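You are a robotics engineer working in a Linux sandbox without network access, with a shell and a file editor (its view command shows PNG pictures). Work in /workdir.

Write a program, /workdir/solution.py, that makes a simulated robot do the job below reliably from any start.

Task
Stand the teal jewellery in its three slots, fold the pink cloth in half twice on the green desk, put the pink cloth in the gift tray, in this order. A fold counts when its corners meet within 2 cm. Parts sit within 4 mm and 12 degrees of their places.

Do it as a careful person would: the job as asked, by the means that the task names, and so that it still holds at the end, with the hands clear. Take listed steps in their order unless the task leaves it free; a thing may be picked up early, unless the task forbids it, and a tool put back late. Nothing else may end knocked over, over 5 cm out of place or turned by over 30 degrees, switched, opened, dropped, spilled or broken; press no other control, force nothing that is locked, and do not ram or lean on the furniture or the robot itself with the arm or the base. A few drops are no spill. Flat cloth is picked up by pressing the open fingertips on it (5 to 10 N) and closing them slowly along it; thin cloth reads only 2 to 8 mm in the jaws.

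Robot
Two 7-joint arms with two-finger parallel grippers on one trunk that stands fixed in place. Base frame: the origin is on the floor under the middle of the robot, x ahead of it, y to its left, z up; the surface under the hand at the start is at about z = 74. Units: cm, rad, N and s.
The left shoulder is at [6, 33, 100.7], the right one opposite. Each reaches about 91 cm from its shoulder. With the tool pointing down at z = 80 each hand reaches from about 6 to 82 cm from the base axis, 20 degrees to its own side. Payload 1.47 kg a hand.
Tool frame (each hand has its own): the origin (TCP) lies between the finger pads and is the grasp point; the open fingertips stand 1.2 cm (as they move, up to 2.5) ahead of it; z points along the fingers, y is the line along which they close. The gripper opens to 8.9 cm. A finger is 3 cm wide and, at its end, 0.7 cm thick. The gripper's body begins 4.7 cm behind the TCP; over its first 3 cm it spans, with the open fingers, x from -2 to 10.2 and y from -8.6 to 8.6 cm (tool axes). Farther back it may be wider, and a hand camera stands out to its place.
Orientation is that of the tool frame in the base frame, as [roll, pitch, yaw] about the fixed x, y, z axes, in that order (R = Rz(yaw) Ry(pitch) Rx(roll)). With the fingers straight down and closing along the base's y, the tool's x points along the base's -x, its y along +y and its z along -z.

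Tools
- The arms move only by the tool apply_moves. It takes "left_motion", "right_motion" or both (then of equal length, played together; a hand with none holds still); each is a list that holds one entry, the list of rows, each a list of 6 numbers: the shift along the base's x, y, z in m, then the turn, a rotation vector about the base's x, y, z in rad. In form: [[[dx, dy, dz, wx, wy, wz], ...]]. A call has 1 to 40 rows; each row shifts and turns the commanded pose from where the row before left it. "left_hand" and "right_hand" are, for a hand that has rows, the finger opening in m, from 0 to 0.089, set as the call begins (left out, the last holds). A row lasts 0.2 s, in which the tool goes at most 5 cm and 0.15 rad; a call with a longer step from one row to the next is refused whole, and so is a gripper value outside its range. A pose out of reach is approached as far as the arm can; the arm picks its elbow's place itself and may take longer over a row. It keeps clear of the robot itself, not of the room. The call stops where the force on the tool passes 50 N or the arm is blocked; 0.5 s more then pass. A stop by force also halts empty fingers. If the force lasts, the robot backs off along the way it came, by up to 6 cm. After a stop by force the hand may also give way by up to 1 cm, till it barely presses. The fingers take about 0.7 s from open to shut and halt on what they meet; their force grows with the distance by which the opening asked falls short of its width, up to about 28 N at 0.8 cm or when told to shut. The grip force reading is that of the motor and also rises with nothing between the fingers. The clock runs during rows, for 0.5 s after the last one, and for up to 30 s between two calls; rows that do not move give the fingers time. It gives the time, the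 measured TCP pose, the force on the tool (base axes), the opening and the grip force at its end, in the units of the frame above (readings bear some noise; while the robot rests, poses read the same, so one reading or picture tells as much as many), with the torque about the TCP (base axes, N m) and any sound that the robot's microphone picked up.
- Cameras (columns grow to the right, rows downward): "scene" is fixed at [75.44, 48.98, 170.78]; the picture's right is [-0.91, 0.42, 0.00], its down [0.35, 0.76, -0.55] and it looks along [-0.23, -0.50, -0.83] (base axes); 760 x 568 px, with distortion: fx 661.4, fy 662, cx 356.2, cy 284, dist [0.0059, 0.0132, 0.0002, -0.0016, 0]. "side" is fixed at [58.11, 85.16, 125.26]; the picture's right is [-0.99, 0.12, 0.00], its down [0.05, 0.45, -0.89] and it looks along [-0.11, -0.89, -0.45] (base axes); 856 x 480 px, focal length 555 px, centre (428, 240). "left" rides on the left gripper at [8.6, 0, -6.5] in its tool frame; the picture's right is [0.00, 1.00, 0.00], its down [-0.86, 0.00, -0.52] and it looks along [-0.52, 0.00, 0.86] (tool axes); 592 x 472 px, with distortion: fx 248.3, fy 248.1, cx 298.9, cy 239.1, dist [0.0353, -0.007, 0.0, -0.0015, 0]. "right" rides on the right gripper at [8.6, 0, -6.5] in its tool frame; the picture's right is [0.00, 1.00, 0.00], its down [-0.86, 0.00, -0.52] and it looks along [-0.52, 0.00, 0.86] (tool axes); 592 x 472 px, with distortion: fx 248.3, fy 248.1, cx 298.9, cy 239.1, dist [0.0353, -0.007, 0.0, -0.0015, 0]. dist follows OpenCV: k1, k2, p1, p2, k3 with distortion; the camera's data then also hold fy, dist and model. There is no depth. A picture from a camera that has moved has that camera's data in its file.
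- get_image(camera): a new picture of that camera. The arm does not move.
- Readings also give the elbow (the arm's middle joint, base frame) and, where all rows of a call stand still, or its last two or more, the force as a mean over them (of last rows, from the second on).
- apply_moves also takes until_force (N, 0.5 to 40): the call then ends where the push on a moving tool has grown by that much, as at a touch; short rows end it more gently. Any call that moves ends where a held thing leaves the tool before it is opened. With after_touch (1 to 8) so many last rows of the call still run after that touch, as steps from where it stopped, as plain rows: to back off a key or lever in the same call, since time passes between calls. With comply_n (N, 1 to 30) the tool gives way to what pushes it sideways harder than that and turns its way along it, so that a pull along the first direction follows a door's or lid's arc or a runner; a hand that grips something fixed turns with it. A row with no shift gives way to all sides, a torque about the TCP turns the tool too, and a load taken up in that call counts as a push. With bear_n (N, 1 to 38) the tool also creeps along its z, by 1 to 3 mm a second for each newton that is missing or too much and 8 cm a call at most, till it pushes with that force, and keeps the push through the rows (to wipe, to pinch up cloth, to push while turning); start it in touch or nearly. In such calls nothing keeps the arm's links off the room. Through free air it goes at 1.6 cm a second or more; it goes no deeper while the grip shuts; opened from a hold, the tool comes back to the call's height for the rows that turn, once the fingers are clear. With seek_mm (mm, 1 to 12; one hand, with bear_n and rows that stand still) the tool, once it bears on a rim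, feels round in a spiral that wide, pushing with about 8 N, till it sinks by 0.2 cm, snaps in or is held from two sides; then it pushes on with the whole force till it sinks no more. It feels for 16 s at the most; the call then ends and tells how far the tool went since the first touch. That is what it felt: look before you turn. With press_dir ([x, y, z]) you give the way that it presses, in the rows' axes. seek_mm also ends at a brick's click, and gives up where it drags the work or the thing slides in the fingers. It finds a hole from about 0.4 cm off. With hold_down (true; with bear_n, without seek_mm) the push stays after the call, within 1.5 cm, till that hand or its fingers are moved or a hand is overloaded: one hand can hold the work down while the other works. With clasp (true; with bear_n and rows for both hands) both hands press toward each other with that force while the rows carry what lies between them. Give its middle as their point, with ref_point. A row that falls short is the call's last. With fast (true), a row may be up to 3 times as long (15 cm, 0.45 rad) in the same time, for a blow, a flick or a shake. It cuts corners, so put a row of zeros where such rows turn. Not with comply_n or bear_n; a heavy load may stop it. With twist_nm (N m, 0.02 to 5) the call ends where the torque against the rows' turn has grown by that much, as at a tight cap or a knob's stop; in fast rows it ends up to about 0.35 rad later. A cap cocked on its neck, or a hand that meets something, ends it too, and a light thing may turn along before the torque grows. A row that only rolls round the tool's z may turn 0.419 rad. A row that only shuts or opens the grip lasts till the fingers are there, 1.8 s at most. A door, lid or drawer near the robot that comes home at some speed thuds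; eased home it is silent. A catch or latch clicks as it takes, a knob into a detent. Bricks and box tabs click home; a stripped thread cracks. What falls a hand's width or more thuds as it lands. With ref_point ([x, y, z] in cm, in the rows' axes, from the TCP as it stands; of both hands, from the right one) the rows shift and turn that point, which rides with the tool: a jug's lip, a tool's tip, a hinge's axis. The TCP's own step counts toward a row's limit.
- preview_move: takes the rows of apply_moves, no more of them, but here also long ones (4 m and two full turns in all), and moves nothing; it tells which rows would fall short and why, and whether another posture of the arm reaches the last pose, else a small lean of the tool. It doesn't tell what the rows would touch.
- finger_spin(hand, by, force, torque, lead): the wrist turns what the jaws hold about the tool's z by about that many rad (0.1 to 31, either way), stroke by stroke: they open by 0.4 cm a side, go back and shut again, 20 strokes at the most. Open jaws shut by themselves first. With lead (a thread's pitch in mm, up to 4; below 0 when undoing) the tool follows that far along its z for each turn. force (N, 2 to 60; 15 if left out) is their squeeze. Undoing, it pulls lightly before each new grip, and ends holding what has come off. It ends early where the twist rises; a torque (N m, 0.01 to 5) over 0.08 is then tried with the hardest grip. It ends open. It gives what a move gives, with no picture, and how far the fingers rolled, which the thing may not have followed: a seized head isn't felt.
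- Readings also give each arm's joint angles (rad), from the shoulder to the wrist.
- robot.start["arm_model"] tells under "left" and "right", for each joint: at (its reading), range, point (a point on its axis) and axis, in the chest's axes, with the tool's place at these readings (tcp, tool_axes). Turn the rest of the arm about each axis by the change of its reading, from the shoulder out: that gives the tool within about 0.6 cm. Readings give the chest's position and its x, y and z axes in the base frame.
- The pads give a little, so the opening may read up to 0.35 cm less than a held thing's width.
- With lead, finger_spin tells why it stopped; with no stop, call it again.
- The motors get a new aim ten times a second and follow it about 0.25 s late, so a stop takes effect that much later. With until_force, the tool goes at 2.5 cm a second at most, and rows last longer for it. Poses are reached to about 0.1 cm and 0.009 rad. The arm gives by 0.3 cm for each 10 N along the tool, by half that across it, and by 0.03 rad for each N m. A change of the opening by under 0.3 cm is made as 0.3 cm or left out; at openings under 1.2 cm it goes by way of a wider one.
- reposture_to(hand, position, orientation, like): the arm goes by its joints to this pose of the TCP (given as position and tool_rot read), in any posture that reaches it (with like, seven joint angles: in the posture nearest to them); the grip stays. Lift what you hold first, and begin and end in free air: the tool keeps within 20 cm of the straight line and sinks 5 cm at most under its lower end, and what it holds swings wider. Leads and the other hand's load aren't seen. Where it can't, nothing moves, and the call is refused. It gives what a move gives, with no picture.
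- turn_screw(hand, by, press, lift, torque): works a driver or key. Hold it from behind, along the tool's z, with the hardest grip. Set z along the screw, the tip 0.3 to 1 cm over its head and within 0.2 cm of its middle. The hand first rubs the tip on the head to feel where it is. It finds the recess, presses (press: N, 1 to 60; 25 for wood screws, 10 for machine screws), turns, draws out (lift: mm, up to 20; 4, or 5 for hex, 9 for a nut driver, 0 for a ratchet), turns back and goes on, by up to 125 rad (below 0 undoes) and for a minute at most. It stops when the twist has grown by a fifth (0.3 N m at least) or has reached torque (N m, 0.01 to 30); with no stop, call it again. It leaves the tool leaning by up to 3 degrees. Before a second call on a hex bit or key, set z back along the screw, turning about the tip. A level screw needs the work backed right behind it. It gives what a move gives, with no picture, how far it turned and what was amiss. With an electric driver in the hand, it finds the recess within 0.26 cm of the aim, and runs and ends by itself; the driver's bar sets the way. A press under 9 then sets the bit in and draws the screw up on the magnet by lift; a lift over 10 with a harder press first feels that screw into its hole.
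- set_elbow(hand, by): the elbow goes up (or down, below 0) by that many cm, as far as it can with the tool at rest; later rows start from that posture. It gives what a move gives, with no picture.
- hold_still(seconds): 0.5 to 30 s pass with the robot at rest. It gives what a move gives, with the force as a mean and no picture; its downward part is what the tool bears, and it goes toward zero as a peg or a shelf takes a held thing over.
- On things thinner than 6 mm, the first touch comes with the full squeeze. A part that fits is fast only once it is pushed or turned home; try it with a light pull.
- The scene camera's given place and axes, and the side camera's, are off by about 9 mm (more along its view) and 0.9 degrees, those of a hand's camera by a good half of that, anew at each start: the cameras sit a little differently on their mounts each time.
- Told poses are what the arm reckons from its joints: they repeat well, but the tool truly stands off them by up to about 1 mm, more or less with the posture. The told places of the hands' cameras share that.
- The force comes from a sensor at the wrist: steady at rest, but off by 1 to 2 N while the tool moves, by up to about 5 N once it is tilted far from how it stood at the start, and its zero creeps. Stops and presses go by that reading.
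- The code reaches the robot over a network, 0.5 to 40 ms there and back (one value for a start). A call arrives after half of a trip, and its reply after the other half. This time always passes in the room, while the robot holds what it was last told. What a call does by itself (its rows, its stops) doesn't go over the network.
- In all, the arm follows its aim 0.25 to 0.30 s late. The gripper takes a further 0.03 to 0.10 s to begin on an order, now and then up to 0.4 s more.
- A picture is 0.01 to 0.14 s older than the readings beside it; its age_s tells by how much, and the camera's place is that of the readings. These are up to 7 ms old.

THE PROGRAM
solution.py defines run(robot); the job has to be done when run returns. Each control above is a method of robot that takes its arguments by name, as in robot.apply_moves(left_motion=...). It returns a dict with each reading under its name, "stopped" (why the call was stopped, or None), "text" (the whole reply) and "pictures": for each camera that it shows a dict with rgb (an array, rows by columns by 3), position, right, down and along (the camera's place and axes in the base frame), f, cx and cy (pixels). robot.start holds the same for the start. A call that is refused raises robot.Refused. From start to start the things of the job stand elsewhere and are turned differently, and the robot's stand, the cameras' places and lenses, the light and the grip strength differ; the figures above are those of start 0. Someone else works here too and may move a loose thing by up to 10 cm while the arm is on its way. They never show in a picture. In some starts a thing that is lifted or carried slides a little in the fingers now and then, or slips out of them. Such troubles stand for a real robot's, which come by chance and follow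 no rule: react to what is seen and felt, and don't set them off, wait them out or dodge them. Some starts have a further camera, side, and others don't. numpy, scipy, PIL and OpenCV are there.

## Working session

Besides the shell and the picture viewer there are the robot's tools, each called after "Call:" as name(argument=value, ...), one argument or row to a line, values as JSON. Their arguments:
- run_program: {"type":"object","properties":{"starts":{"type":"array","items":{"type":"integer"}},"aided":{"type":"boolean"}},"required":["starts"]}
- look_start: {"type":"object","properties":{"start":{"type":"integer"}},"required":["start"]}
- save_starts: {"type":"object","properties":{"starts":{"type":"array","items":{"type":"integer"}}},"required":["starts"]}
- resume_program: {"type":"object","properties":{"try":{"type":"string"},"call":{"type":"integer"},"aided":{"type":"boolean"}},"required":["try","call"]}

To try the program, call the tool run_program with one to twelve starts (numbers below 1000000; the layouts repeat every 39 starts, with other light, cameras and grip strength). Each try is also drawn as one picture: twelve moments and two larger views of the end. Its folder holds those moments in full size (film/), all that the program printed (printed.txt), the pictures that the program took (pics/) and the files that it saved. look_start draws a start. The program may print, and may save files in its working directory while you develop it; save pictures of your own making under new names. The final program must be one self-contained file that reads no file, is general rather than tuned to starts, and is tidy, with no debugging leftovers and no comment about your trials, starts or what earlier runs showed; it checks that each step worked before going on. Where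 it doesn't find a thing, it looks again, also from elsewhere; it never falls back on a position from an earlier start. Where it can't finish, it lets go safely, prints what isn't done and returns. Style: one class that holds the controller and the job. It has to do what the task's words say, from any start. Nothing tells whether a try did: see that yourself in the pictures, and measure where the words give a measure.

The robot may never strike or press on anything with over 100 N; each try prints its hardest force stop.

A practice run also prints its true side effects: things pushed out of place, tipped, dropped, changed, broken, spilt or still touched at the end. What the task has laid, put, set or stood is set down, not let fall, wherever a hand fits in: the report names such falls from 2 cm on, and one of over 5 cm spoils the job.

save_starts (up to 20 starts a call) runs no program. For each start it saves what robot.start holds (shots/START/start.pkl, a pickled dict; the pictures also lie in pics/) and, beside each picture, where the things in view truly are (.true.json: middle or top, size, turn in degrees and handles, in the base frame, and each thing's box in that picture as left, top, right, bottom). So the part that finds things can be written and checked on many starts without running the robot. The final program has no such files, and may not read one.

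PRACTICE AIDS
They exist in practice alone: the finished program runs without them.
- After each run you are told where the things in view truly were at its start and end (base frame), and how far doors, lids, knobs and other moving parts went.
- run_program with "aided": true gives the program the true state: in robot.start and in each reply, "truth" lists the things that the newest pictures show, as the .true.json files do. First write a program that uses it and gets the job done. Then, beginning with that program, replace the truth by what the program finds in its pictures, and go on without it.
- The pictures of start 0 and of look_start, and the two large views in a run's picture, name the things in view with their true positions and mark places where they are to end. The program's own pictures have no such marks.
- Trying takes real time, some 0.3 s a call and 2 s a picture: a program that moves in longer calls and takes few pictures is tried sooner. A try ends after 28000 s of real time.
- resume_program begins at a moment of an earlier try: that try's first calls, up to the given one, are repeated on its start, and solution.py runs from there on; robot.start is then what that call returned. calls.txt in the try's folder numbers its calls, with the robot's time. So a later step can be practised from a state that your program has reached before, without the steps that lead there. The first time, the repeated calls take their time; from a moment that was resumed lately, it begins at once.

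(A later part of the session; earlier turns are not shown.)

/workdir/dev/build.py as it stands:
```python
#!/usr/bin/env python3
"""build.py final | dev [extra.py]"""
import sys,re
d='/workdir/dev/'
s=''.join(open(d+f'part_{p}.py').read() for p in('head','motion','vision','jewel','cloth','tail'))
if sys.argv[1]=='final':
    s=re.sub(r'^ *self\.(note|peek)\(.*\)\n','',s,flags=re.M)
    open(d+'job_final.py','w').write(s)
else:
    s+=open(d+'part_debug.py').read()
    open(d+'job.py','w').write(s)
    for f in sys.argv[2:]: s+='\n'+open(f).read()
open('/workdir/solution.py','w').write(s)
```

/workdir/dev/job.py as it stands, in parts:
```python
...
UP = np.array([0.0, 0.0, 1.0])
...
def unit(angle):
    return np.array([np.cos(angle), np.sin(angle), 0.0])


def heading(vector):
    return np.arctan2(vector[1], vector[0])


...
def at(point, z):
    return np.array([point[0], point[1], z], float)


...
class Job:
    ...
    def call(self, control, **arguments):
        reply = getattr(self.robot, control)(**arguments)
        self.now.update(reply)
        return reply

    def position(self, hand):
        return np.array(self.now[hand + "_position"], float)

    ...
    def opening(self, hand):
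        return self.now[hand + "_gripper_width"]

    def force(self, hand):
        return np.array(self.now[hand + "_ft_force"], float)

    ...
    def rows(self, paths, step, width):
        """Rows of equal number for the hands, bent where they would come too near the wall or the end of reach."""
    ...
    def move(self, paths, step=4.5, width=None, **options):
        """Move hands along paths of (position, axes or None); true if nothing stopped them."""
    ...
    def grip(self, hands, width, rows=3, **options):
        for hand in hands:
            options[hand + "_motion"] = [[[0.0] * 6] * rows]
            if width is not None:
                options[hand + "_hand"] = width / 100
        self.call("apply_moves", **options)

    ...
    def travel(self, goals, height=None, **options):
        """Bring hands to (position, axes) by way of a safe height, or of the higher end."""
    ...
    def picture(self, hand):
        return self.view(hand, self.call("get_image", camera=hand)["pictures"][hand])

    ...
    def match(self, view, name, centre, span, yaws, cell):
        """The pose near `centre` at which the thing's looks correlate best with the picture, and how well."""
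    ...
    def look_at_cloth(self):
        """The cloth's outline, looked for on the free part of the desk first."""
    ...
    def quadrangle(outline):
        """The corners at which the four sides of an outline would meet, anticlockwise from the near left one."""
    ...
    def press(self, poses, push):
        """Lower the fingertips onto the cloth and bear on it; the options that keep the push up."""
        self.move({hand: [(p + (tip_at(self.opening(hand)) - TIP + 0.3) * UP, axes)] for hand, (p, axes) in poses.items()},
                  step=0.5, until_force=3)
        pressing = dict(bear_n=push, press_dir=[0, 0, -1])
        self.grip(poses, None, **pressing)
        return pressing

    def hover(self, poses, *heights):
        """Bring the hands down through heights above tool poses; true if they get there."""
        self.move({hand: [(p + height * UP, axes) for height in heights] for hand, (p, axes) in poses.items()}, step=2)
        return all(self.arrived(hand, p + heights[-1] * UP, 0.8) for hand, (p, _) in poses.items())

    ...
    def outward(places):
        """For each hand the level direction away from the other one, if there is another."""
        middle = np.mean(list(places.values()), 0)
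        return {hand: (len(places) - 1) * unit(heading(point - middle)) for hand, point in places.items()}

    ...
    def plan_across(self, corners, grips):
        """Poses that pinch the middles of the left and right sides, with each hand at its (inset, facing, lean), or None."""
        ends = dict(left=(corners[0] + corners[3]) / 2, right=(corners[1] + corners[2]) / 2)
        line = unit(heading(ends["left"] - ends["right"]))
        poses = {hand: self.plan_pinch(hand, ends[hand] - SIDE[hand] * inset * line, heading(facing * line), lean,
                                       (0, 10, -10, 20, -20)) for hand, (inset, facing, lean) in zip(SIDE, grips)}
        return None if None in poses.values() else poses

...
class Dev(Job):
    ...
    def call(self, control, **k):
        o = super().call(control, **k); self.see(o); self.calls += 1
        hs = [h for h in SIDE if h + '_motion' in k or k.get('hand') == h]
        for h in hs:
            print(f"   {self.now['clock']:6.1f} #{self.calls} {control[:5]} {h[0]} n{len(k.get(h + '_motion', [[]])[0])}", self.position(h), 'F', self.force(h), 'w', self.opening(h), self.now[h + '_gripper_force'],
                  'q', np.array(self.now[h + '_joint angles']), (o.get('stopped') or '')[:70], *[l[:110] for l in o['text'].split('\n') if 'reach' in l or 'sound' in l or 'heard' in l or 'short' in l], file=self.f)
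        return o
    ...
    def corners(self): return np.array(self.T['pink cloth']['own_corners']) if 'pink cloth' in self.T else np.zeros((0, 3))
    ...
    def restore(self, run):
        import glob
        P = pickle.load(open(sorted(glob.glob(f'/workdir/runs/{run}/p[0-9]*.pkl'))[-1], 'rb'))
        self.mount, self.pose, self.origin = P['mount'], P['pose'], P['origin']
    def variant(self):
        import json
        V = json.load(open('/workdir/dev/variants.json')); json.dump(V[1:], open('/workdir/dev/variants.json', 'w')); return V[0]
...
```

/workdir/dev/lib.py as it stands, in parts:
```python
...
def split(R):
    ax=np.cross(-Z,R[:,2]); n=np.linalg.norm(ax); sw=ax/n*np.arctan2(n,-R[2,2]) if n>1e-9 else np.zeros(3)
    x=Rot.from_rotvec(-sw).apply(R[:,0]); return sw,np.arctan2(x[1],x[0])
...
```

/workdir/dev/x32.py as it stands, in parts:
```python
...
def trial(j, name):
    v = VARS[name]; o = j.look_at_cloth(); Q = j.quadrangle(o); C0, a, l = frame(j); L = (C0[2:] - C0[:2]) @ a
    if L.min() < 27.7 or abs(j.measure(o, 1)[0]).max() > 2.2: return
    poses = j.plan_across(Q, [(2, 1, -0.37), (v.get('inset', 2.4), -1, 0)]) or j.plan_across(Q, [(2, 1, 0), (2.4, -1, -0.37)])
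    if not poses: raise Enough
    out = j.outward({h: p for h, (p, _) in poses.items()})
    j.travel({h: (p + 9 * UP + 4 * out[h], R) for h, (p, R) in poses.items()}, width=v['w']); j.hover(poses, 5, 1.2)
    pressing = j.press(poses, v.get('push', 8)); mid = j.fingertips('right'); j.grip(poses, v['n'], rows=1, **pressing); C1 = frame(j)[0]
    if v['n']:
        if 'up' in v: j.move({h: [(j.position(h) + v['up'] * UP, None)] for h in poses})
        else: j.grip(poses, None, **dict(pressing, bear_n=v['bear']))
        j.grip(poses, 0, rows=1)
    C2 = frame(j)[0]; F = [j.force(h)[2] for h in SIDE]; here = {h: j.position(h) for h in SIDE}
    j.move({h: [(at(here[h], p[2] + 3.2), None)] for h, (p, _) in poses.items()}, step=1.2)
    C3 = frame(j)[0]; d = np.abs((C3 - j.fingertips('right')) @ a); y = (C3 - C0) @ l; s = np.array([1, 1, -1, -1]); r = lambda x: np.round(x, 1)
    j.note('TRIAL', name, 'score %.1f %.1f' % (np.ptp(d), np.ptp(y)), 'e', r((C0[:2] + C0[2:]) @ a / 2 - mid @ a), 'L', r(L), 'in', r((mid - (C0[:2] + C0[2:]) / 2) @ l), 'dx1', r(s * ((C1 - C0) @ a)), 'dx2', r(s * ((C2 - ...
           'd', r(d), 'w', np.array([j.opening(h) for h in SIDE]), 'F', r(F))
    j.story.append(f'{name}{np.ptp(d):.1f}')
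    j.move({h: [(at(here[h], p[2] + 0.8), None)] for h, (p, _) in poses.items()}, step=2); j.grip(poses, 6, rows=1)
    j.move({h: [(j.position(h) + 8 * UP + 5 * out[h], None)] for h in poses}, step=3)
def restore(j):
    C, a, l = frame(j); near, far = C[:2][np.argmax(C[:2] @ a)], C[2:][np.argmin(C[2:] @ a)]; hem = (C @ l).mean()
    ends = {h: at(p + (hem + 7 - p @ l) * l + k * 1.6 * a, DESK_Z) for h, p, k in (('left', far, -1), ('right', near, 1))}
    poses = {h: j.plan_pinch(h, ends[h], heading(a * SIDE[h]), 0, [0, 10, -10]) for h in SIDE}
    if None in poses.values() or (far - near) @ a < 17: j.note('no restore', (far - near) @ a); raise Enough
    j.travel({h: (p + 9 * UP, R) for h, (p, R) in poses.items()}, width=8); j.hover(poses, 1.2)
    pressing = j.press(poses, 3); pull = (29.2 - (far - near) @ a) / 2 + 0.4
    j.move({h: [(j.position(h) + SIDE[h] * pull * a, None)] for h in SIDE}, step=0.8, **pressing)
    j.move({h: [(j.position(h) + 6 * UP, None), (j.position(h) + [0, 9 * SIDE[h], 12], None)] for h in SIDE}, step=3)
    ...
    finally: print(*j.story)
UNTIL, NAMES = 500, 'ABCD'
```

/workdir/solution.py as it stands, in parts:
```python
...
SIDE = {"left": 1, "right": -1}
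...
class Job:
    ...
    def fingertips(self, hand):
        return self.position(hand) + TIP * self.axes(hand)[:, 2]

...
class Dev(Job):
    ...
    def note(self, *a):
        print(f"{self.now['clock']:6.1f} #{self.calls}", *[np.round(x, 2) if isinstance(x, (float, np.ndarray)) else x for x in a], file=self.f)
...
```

```bash
cd /workdir; cat > dev/x33.py <<'E'
def frame(j):
    C = j.corners(); o = np.argsort(C[:, 0]); o = np.r_[sorted(o[:2], key=lambda k: k in j.upper), sorted(o[2:], key=lambda k: k in j.upper)]
    C = C[o]; a = unit(heading(C[2:].mean(0) - C[:2].mean(0))); return C, a, np.cross(UP, a)
def MAIN(j):
    v = j.variant(); j.restore(v['run']); j.upper = v['upper']
    o = j.look_at_cloth(); Q = j.quadrangle(o); C0, a, l = frame(j); s = np.array([1, 1, -1, -1])
    poses = j.plan_across(Q, [(2, 1, -0.37), (v.get('inset', 2.4), -1, 0)])
    poses = {h: (p + v.get('dx', 0) * a, R) for h, (p, R) in poses.items()}
    out = j.outward({h: p for h, (p, _) in poses.items()})
    def show(name):
        j.picture('right'); print(name, np.round(s * ((frame(j)[0] - C0) @ a), 1), j.opening('right'), j.now['right_gripper_force'], round(j.position('right')[2], 2), j.force('right')[2], 'top', j.T['pink cloth']['top_z'], round(j.now['clock'], 1))
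    j.travel({h: (p + 9 * UP + 4 * out[h], R) for h, (p, R) in poses.items()}, width=v['w']); j.hover(poses, 5, 1.2)
    pressing = j.press(poses, v.get('push', 8)); show('press')
    for n, bear in v['steps']:
        j.grip(poses, n, rows=3 if n is None else 1, **(dict(pressing, bear_n=bear) if bear else {})); show(f'{n}/{bear}')
    j.move({h: [(at(j.position(h), p[2] + 3.2), None)] for h, (p, _) in poses.items()}, step=1.2); show('lift')
    j.grip(poses, 0, rows=3); show('shut')
E
echo '[{"run":"104_start327","upper":[1,2],"w":7.2,"steps":[[4.5,8],[2.4,8],[null,1],[1.4,0],[0.8,0],[0,0]]}]' > dev/variants.json; python3 dev/build.py dev dev/x33.py
```

```text
(no output)
```

Call:
resume_program(
  try="104_start327",
  call=118,
  aided=true,
)

```text
start 327: the program ran to its end; ended at 244 s after 24 calls; force stops 0; side effects: gt cloth is still touched; picture: runs/112_start327/film.png
truly, at the start (base frame, cm): blue gift tray middle [57.6, -24.9, 75.4], turned -89.0 degrees; teal resin bangle middle [39.3, 26.8, 78.2], turned 103.0 degrees; teal resin ring middle [40.9, 19.6, 76.5], turned 103.0 degrees; teal resin pendant middle [42.1, 14.4, 76.7], turned 103.0 degrees; pink cloth middle [57.7, 21.4, 75.7], its own corners [[57.8, 10.5, 74.1], [52.5, 20.3, 74.1], [64.8, 32.0, 76.3], [60.4, 28.7, 74.7]], 21% lying open; green desk top [54.9, -6.2, 74.0], turned -90.0 degrees; gift tray top [53.9, -24.9, 74.4], turned -89.0 degrees; jewellery rest middle [40.5, 21.7, 75.0], turned -77.0 degrees
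truly, at the end (base frame, cm): blue gift tray middle [57.6, -24.9, 75.4], turned -89.0 degrees; teal resin bangle middle [36.3, -17.0, 78.2], turned 87.0 degrees; teal resin ring middle [35.9, -24.8, 76.5], turned 87.0 degrees; teal resin pendant middle [35.7, -30.0, 76.7], turned 87.0 degrees; pink cloth middle [46.9, 17.0, 75.5], its own corners [[36.2, 11.0, 74.1], [36.3, 9.9, 74.1], [57.5, 9.3, 74.1], [57.4, 11.0, 74.1]], 36% lying open; green desk top [54.9, -6.2, 74.0], turned -90.0 degrees; gift tray top [53.9, -24.9, 74.4], turned -89.0 degrees; jewellery rest middle [36.1, -22.8, 75.0], turned -93.0 degrees
press [ 0.   0.1 -0.  -0. ] 7.31 3.3 75.98 8.4 top 76.1 233.9
4.5/8 [1.4 1.6 1.1 1.1] 4.55 1.2 76.57 9.2 top 76.5 235.6
2.4/8 [2.4 2.5 2.2 2.3] 2.42 0.4 76.72 8.1 top 77.2 237.0
None/1 [2.3 2.5 2.3 2.3] 2.42 0.5 76.73 2.8 top 77.1 238.3
1.4/0 [2.8 3.  2.8 2.9] 1.4 0.4 76.73 2.9 top 77.3 239.3
0.8/0 [3.  3.2 3.  3. ] 0.84 0.6 76.72 2.9 top 77.3 240.4
0/0 [3.  3.2 3.  3.1] 0.35 18.1 76.7 2.8 top 77.2 241.4
lift [3.8 4.1 4.  4.1] 0.35 18.2 79.59 0.2 top 80.2 242.7
shut [3.8 4.1 4.  4.1] 0.35 18.6 79.69 0.2 top 80.2 243.9
```

```bash
cd /workdir; cat > dev/jw.py <<'E'
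import sys,glob,cv2,numpy as np
fs=[f for r in sys.argv[1:] for f in sorted(glob.glob(f'/workdir/runs/{r}*/p[0-9]*_right.jpg'))[1:]]
T=[cv2.resize(cv2.imread(f)[130:370,180:420],None,fx=1.6,fy=1.6,interpolation=cv2.INTER_CUBIC) for f in fs]
while len(T)%3: T.append(T[0]*0)
cv2.imwrite('/workdir/view/a.png',np.vstack([np.hstack(T[i:i+3]) for i in range(0,len(T),3)]))
E
python3 dev/jw.py 112_
```

```text
(no output)
```

View /workdir/view/a.png

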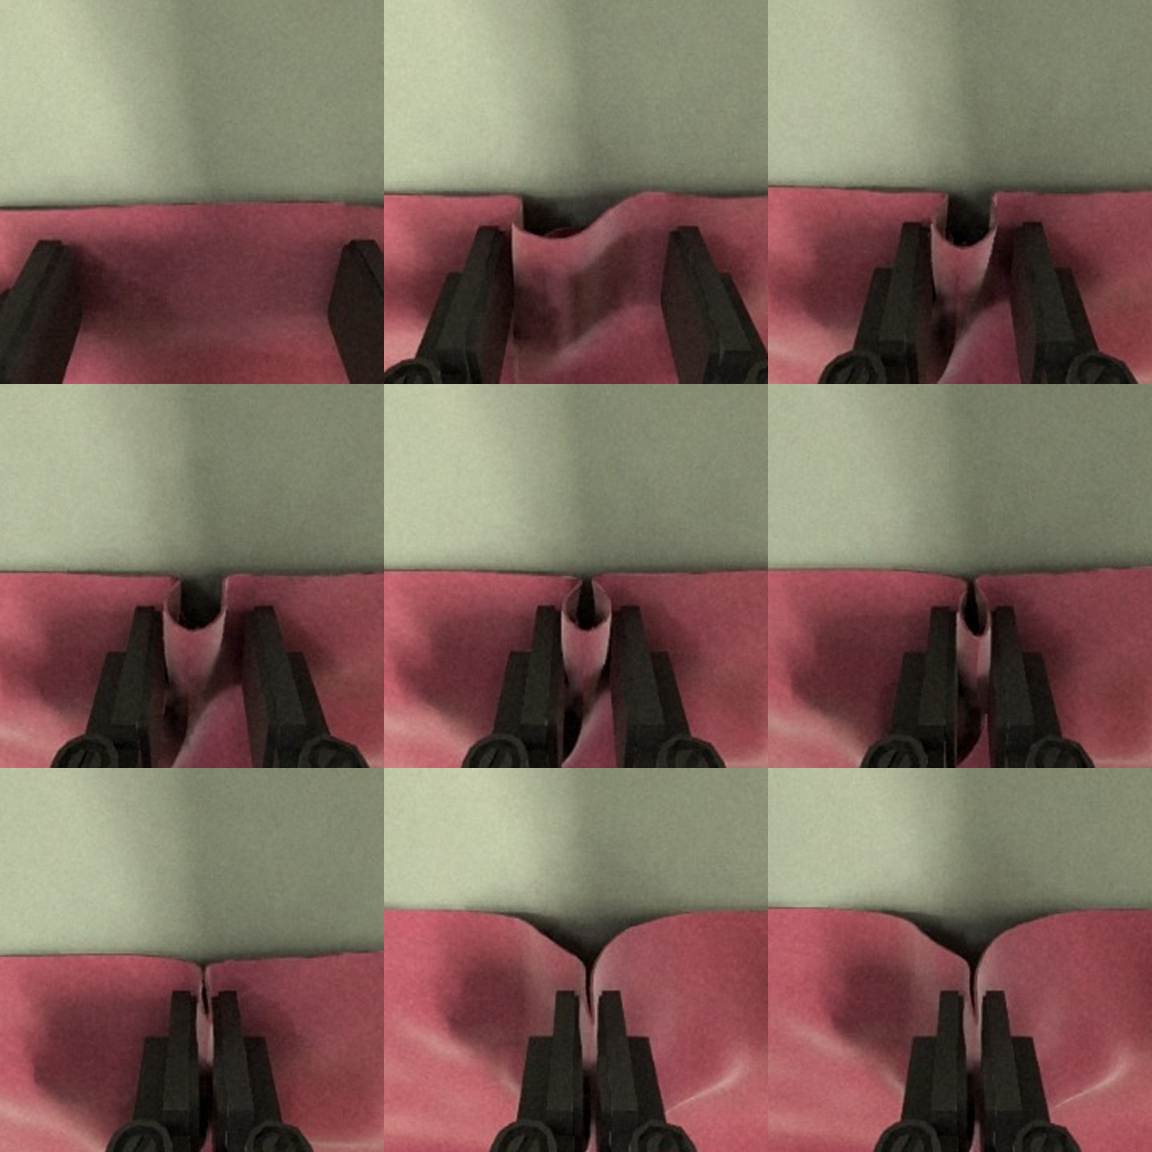

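```bash
cd /workdir; python3 - <<'E'
import re,glob,collections
for f in sorted(glob.glob('runs/109_*/log.txt')):
    L=open(f).read().split('\n'); on=None; prev=0; out=[]; rows={}
    for l in L:
        m=re.match(r'\s+([\d.]+) #(\d+) apply (.) n(\d+) .* w ([\d.]+) ([-\d.]+) q',l)
        if ' R second_fold begin' in l or ' R first_fold begin' in l: on=l.split()[3]; rows={}
        if m and on: rows.setdefault(int(m[2]),{})[m[3]]=(float(m[1]),int(m[4]),float(m[5]),float(m[6]))
        if on and 'PINCH' in l:
            ks=sorted(rows); s=''
            for a,b in zip(ks,ks[1:]):
                A=next(iter(rows[a].values())); B=rows[b]
                if len(B)==2 and B['r'][1]==1 and abs(B['r'][2]-rows[a].get('r',A)[2])>0.5: s+=f" {B['r'][0]-A[0]:.1f}s L{B['l'][2]}/{B['l'][3]} R{B['r'][2]}/{B['r'][3]};"
            out.append(on[:3]+s); on=None
        if ' R second_fold end' in l: out.append(l.split('max')[1][:5])
    print(f[14:17],' | '.join(out))
E
```

```text
352 fir 5.6s L0.45/3.9 R0.28/4.4; | sec 2.5s L2.25/0.1 R2.2/0.9; 5.5s L0.28/27.9 R0.35/3.2; |  3.4 
354 fir 5.5s L0.24/3.3 R0.24/9.0; | sec 2.0s L2.12/1.0 R2.2/0.9; 5.6s L0.32/4.2 R0.32/6.7; |  2.2 
357 fir 5.6s L0.24/4.2 R0.24/3.5;
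360 fir 5.6s L0.24/6.6 R0.2/4.6; | sec 2.0s L2.16/1.0 R2.24/0.4; 1.6s L0.71/25.5 R0.36/28.1; |  2.5 
362 fir 5.6s L0.23/4.9 R0.23/5.2; | sec 2.0s L2.12/0.9 R2.2/2.4; 5.5s L0.35/27.4 R0.32/5.3; |  4.2 
364 
366 fir 5.6s L0.2/11.6 R0.24/7.9; | sec 2.0s L2.0/0.2 R1.96/0.4; 5.5s L0.32/9.5 R0.36/9.3; |  1.6 
369 fir 5.6s L0.24/5.7 R0.24/5.4; | sec 2.3s L2.2/0.1 R2.24/1.4; 6.4s L0.76/13.9 R0.32/11.6; |  3.6 
373 fir 5.5s L0.34/4.9 R0.34/4.6; | sec 2.4s L2.17/0.9 R2.28/0.4; 5.5s L0.27/21.4 R0.42/2.6; |  6.6 
374 fir 1.1s L0.2/27.7 R0.2/27.8; | sec 2.2s L2.28/1.0 R2.24/0.8; 1.0s L0.28/28.2 R0.28/28.0; |  3.8  | fir 1.1s L0.2/27.9 R0.2/27.9; | sec 2.2s L2.28/1.1 R2.16/1.4; 1.2s L0.32/28.0 R0.28/27.7; |  0.9 
375 fir 5.6s L0.23/5.8 R0.23/4.5; | sec 5.6s L2.21/0.1 R2.08/1.0; 5.6s L0.29/6.3 R0.31/28.2; |  2.4 
386 fir 5.6s L0.31/4.4 R0.21/28.3; | sec 2.0s L2.16/0.2 R2.24/1.2; 5.6s L0.29/27.7 R0.31/8.3; |  3.1 
```

```bash
cd /workdir; python3 - <<'E'
s=open('dev/x32.py').read()
a=s.index('VARS = '); b=s.index('def frame')
s=s[:a]+"""VARS = dict(H=dict(w=7.2, steps=[(2.4, 8), (None, 1), (1.4, 0), (0.8, 0), (0, 0)]), J=dict(w=6.4, steps=[(1.4, 8), (None, 1), (0.8, 0), (0, 0)]),
            K=dict(w=6.4, steps=[(2.6, 8), (1.4, 4), (0.8, 4), (0, 4)]))
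"""+s[b:]
a=s.index("    pressing = j.press(poses, v.get('push', 8))"); b=s.index('def restore(j)')
s=s[:a]+"""    pressing = j.press(poses, v.get('push', 8)); mid = j.fingertips('right'); s = np.array([1, 1, -1, -1]); r = lambda x: np.round(x, 1); log = []
    for n, bear in v['steps']:
        t = j.now['clock']; j.grip(poses, n, rows=3 if n is None else 1, **(dict(pressing, bear_n=bear) if bear else {}))
        if n is not None: log += [f"| {n} {j.now['clock'] - t:.0f}s", r(s * ((frame(j)[0] - C0) @ a))]
    here = {h: j.position(h) for h in SIDE}
    j.move({h: [(at(here[h], p[2] + 3.2), None)] for h, (p, _) in poses.items()}, step=1.2)
    C3 = frame(j)[0]; d = np.abs((C3 - j.fingertips('right')) @ a); y = (C3 - C0) @ l; j.picture('right')
    j.note('TRIAL', name, 'score %.1f %.1f' % (np.ptp(d), np.ptp(y)), 'pic', j.n, 'e', r((C0[:2] + C0[2:]) @ a / 2 - mid @ a), 'L', r(L), 'in', r((mid - (C0[:2] + C0[2:]) / 2) @ l), *log,
           '| d', r(d), 'w', np.array([j.opening(h) for h in SIDE]), 'G', r([j.now[h + '_gripper_force'] for h in SIDE]))
    j.story.append(f'{name}{np.ptp(d):.1f}')
    j.move({h: [(at(here[h], p[2] + 0.7), None)] for h, (p, _) in poses.items()}, step=2)
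    pressing = j.press(poses, 5); j.grip(poses, 8.4, rows=1, **pressing)
    j.move({h: [(j.position(h) + 4 * UP, None), (j.position(h) + 9 * UP + 5 * out[h], None)] for h in poses}, step=3)
    C4 = frame(j)[0]; j.note('UNDONE', r((C4[2:] - C4[:2]) @ a), r((C4 - C0) @ a), r((C4 - C0) @ l))
"""+s[b:]
s=s.replace("    C, a, l = frame(j); near, far =","    C, a, l = frame(j)\n    if ((C[2:] - C[:2]) @ a).min() > 28.7: return\n    near, far =")
s=s.replace("UNTIL, NAMES = 500, 'ABCD'","UNTIL, NAMES = 500, 'HJK'")
open('dev/x32.py','w').write(s)
E
python3 dev/build.py dev dev/x32.py; python3 -m py_compile solution.py; echo '[{"run":"104_start327","upper":[1,2],"time":30,"names":"K"}]' > dev/variants.json
```

```text
(no output)
```

Call:
resume_program(
  try="104_start327",
  call=118,
  aided=true,
)

```text
start 327: the program ran to its end; ended at 273 s after 24 calls; force stops 0; side effects: none; picture: runs/113_start327/film.png
truly, at the start (base frame, cm): blue gift tray middle [57.6, -24.9, 75.4], turned -89.0 degrees; teal resin bangle middle [39.3, 26.8, 78.2], turned 103.0 degrees; teal resin ring middle [40.9, 19.6, 76.5], turned 103.0 degrees; teal resin pendant middle [42.1, 14.4, 76.7], turned 103.0 degrees; pink cloth middle [57.7, 21.4, 75.7], its own corners [[57.8, 10.5, 74.1], [52.5, 20.3, 74.1], [64.8, 32.0, 76.3], [60.4, 28.7, 74.7]], 21% lying open; green desk top [54.9, -6.2, 74.0], turned -90.0 degrees; gift tray top [53.9, -24.9, 74.4], turned -89.0 degrees; jewellery rest middle [40.5, 21.7, 75.0], turned -77.0 degrees
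truly, at the end (base frame, cm): blue gift tray middle [57.6, -24.9, 75.4], turned -89.0 degrees; teal resin bangle middle [36.3, -17.0, 78.2], turned 87.0 degrees; teal resin ring middle [35.9, -24.8, 76.5], turned 87.0 degrees; teal resin pendant middle [35.7, -30.0, 76.7], turned 87.0 degrees; pink cloth middle [45.5, 16.6, 74.3], its own corners [[33.3, 8.4, 74.1], [32.3, 8.0, 74.1], [60.6, 10.6, 74.1], [60.7, 12.0, 74.1]], 47% lying open; green desk top [54.9, -6.2, 74.0], turned -90.0 degrees; gift tray top [53.9, -24.9, 74.4], turned -89.0 degrees; jewellery rest middle [36.1, -22.8, 75.0], turned -93.0 degrees; door lever middle [82.2, 56.2, 102.1], turned to -0.0 degrees (shut 0.0, open 40.0)
truly, parts that move: door lever turns from 0 (shut) to 40 (open) degrees: -0 at the start, -0 to -0 on the way, -0 at the end
K0.3
```

```bash
cd /workdir; grep -h "TRIAL\|no restore\|UNDONE\|Error" runs/113_*/log.txt | cut -c1-400
```

```text
 250.2 #13 TRIAL K score 0.3 0.6 pic 3 e [-0.1 -0.1] L [29.  29.4] in [1.1 2.4] | 2.6 2s [1.9 2.  1.9 2. ] | 1.4 6s [2.6 2.7 2.6 2.7] | 0.8 6s [3.9 4.4 3.  3.1] | 0 1s [3.8 4.3 3.1 3.1] | d [10.8 10.5 10.6 10.7] w [0.32 0.32] G [17.5 22.1]
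 257.4 #18 UNDONE [24.2 25.3] [ 4.1  3.4 -0.7 -0.7] [-2.8 -2.5 -0.1 -0.1]
```

```bash
cd /workdir; cat > dev/x34.py <<'E'
def frame(j):
    C = j.corners(); o = np.argsort(C[:, 0]); o = np.r_[sorted(o[:2], key=lambda k: k in j.upper), sorted(o[2:], key=lambda k: k in j.upper)]
    C = C[o]; a = unit(heading(C[2:].mean(0) - C[:2].mean(0))); return C, a, np.cross(UP, a)
def MAIN(j):
    v = j.variant(); j.restore(v['run']); j.upper = v['upper']
    o = j.look_at_cloth(); Q = j.quadrangle(o); C0, a, l = frame(j); s = np.array([1, 1, -1, -1])
    poses = j.plan_across(Q, [(2, 1, -0.37), (v.get('inset', 2.4), -1, 0)])
    out = j.outward({h: p for h, (p, _) in poses.items()})
    def show(name):
        print(name, round(j.now['clock'], 2), np.round(s * ((frame(j)[0] - C0) @ a), 1), *[f"{j.opening(h)}/{j.now[h + '_gripper_force']}" for h in SIDE], j.force('right')[2])
    j.travel({h: (p + 9 * UP + 4 * out[h], R) for h, (p, R) in poses.items()}, width=v['w']); j.hover(poses, 5, 1.2)
    pressing = j.press(poses, 8); j.grip(poses, 2.4, rows=1, **pressing); j.grip(poses, None, **dict(pressing, bear_n=1)); show('ready')
    r = j.call('apply_moves', left_motion=[[[0, 0, 0.0002, 0, 0, 0]]], right_motion=[[[0, 0, 0.0002, 0, 0, 0]]], left_hand=0, right_hand=0); show('shut')
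    print([x for x in r['text'].split('\n') if not x.startswith(('left_', 'right_', 'chest'))][:6])
    for k in range(4): j.call('hold_still', seconds=0.5); show('hold')
    j.move({h: [(at(j.position(h), p[2] + 3.2), None)] for h, (p, _) in poses.items()}, step=1.2); show('lift')
E
echo '[{"run":"104_start327","upper":[1,2],"w":7.2}]' > dev/variants.json; python3 dev/build.py dev dev/x34.py
```

```text
(no output)
```

Call:
resume_program(
  try="104_start327",
  call=118,
  aided=true,
)

```text
start 327: the program ran to its end; ended at 248 s after 15 calls; force stops 0; side effects: gt cloth is still touched; picture: runs/114_start327/film.png
truly, at the start (base frame, cm): blue gift tray middle [57.6, -24.9, 75.4], turned -89.0 degrees; teal resin bangle middle [39.3, 26.8, 78.2], turned 103.0 degrees; teal resin ring middle [40.9, 19.6, 76.5], turned 103.0 degrees; teal resin pendant middle [42.1, 14.4, 76.7], turned 103.0 degrees; pink cloth middle [57.7, 21.4, 75.7], its own corners [[57.8, 10.5, 74.1], [52.5, 20.3, 74.1], [64.8, 32.0, 76.3], [60.4, 28.7, 74.7]], 21% lying open; green desk top [54.9, -6.2, 74.0], turned -90.0 degrees; gift tray top [53.9, -24.9, 74.4], turned -89.0 degrees; jewellery rest middle [40.5, 21.7, 75.0], turned -77.0 degrees
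truly, at the end (base frame, cm): blue gift tray middle [57.6, -24.9, 75.4], turned -89.0 degrees; teal resin bangle middle [36.3, -17.0, 78.2], turned 87.0 degrees; teal resin ring middle [35.9, -24.8, 76.5], turned 87.0 degrees; teal resin pendant middle [35.7, -30.0, 76.7], turned 87.0 degrees; pink cloth middle [46.9, 17.1, 75.5], its own corners [[36.2, 11.1, 74.1], [36.2, 10.0, 74.1], [57.6, 9.5, 74.1], [57.5, 11.1, 74.1]], 37% lying open; green desk top [54.9, -6.2, 74.0], turned -90.0 degrees; gift tray top [53.9, -24.9, 74.4], turned -89.0 degrees; jewellery rest middle [36.1, -22.8, 75.0], turned -93.0 degrees
ready 237.2 [2.3 2.5 2.4 2.4] 2.27/0.1 2.31/0.0 2.7
shut 242.8 [3.  3.2 3.1 3.2] 0.38/4.7 0.35/10.1 2.6
['clock: 242.8', "left joints allow a turn about the tool's z of: [5.411, -1.92]", "right joints allow a turn about the tool's z of: [1.047, -6.109]"]
hold 243.8 [3.  3.2 3.1 3.2] 0.38/3.9 0.35/10.3 2.5
hold 244.8 [3.  3.2 3.1 3.2] 0.38/4.2 0.35/10.1 2.6
hold 245.9 [3.  3.2 3.1 3.2] 0.38/4.2 0.35/10.2 2.5
hold 246.9 [3.  3.2 3.1 3.2] 0.38/4.5 0.35/10.0 2.6
lift 248.1 [3.7 4.  3.9 4. ] 0.38/3.7 0.35/10.0 0.2
```

```bash
cd /workdir; python3 - <<'E'
s=open('dev/x32.py').read()
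s=s.replace("K=dict(w=6.4, steps=[(2.6, 8), (1.4, 4), (0.8, 4), (0, 4)]))","L=dict(w=7.2, steps=[(2.4, 8), (None, 1), (1.25, 0), (0, 0)]))")
s=s.replace("    pressing = j.press(poses, 5); j.grip(poses, 8.4, rows=1, **pressing)\n","    j.grip(poses, 6, rows=1)\n")
s=s.replace("[(j.position(h) + 4 * UP, None), (j.position(h) + 9 * UP + 5 * out[h], None)] for h in poses}, step=3)\n    C4","[(j.position(h) + 8 * UP + 5 * out[h], None)] for h in poses}, step=3)\n    C4")
s=s.replace("UNTIL, NAMES = 500, 'HJK'","UNTIL, NAMES = 500, 'HJL'")
open('dev/x32.py','w').write(s)
E
python3 dev/build.py dev dev/x32.py; python3 -m py_compile solution.py
```

```text
(no output)
```

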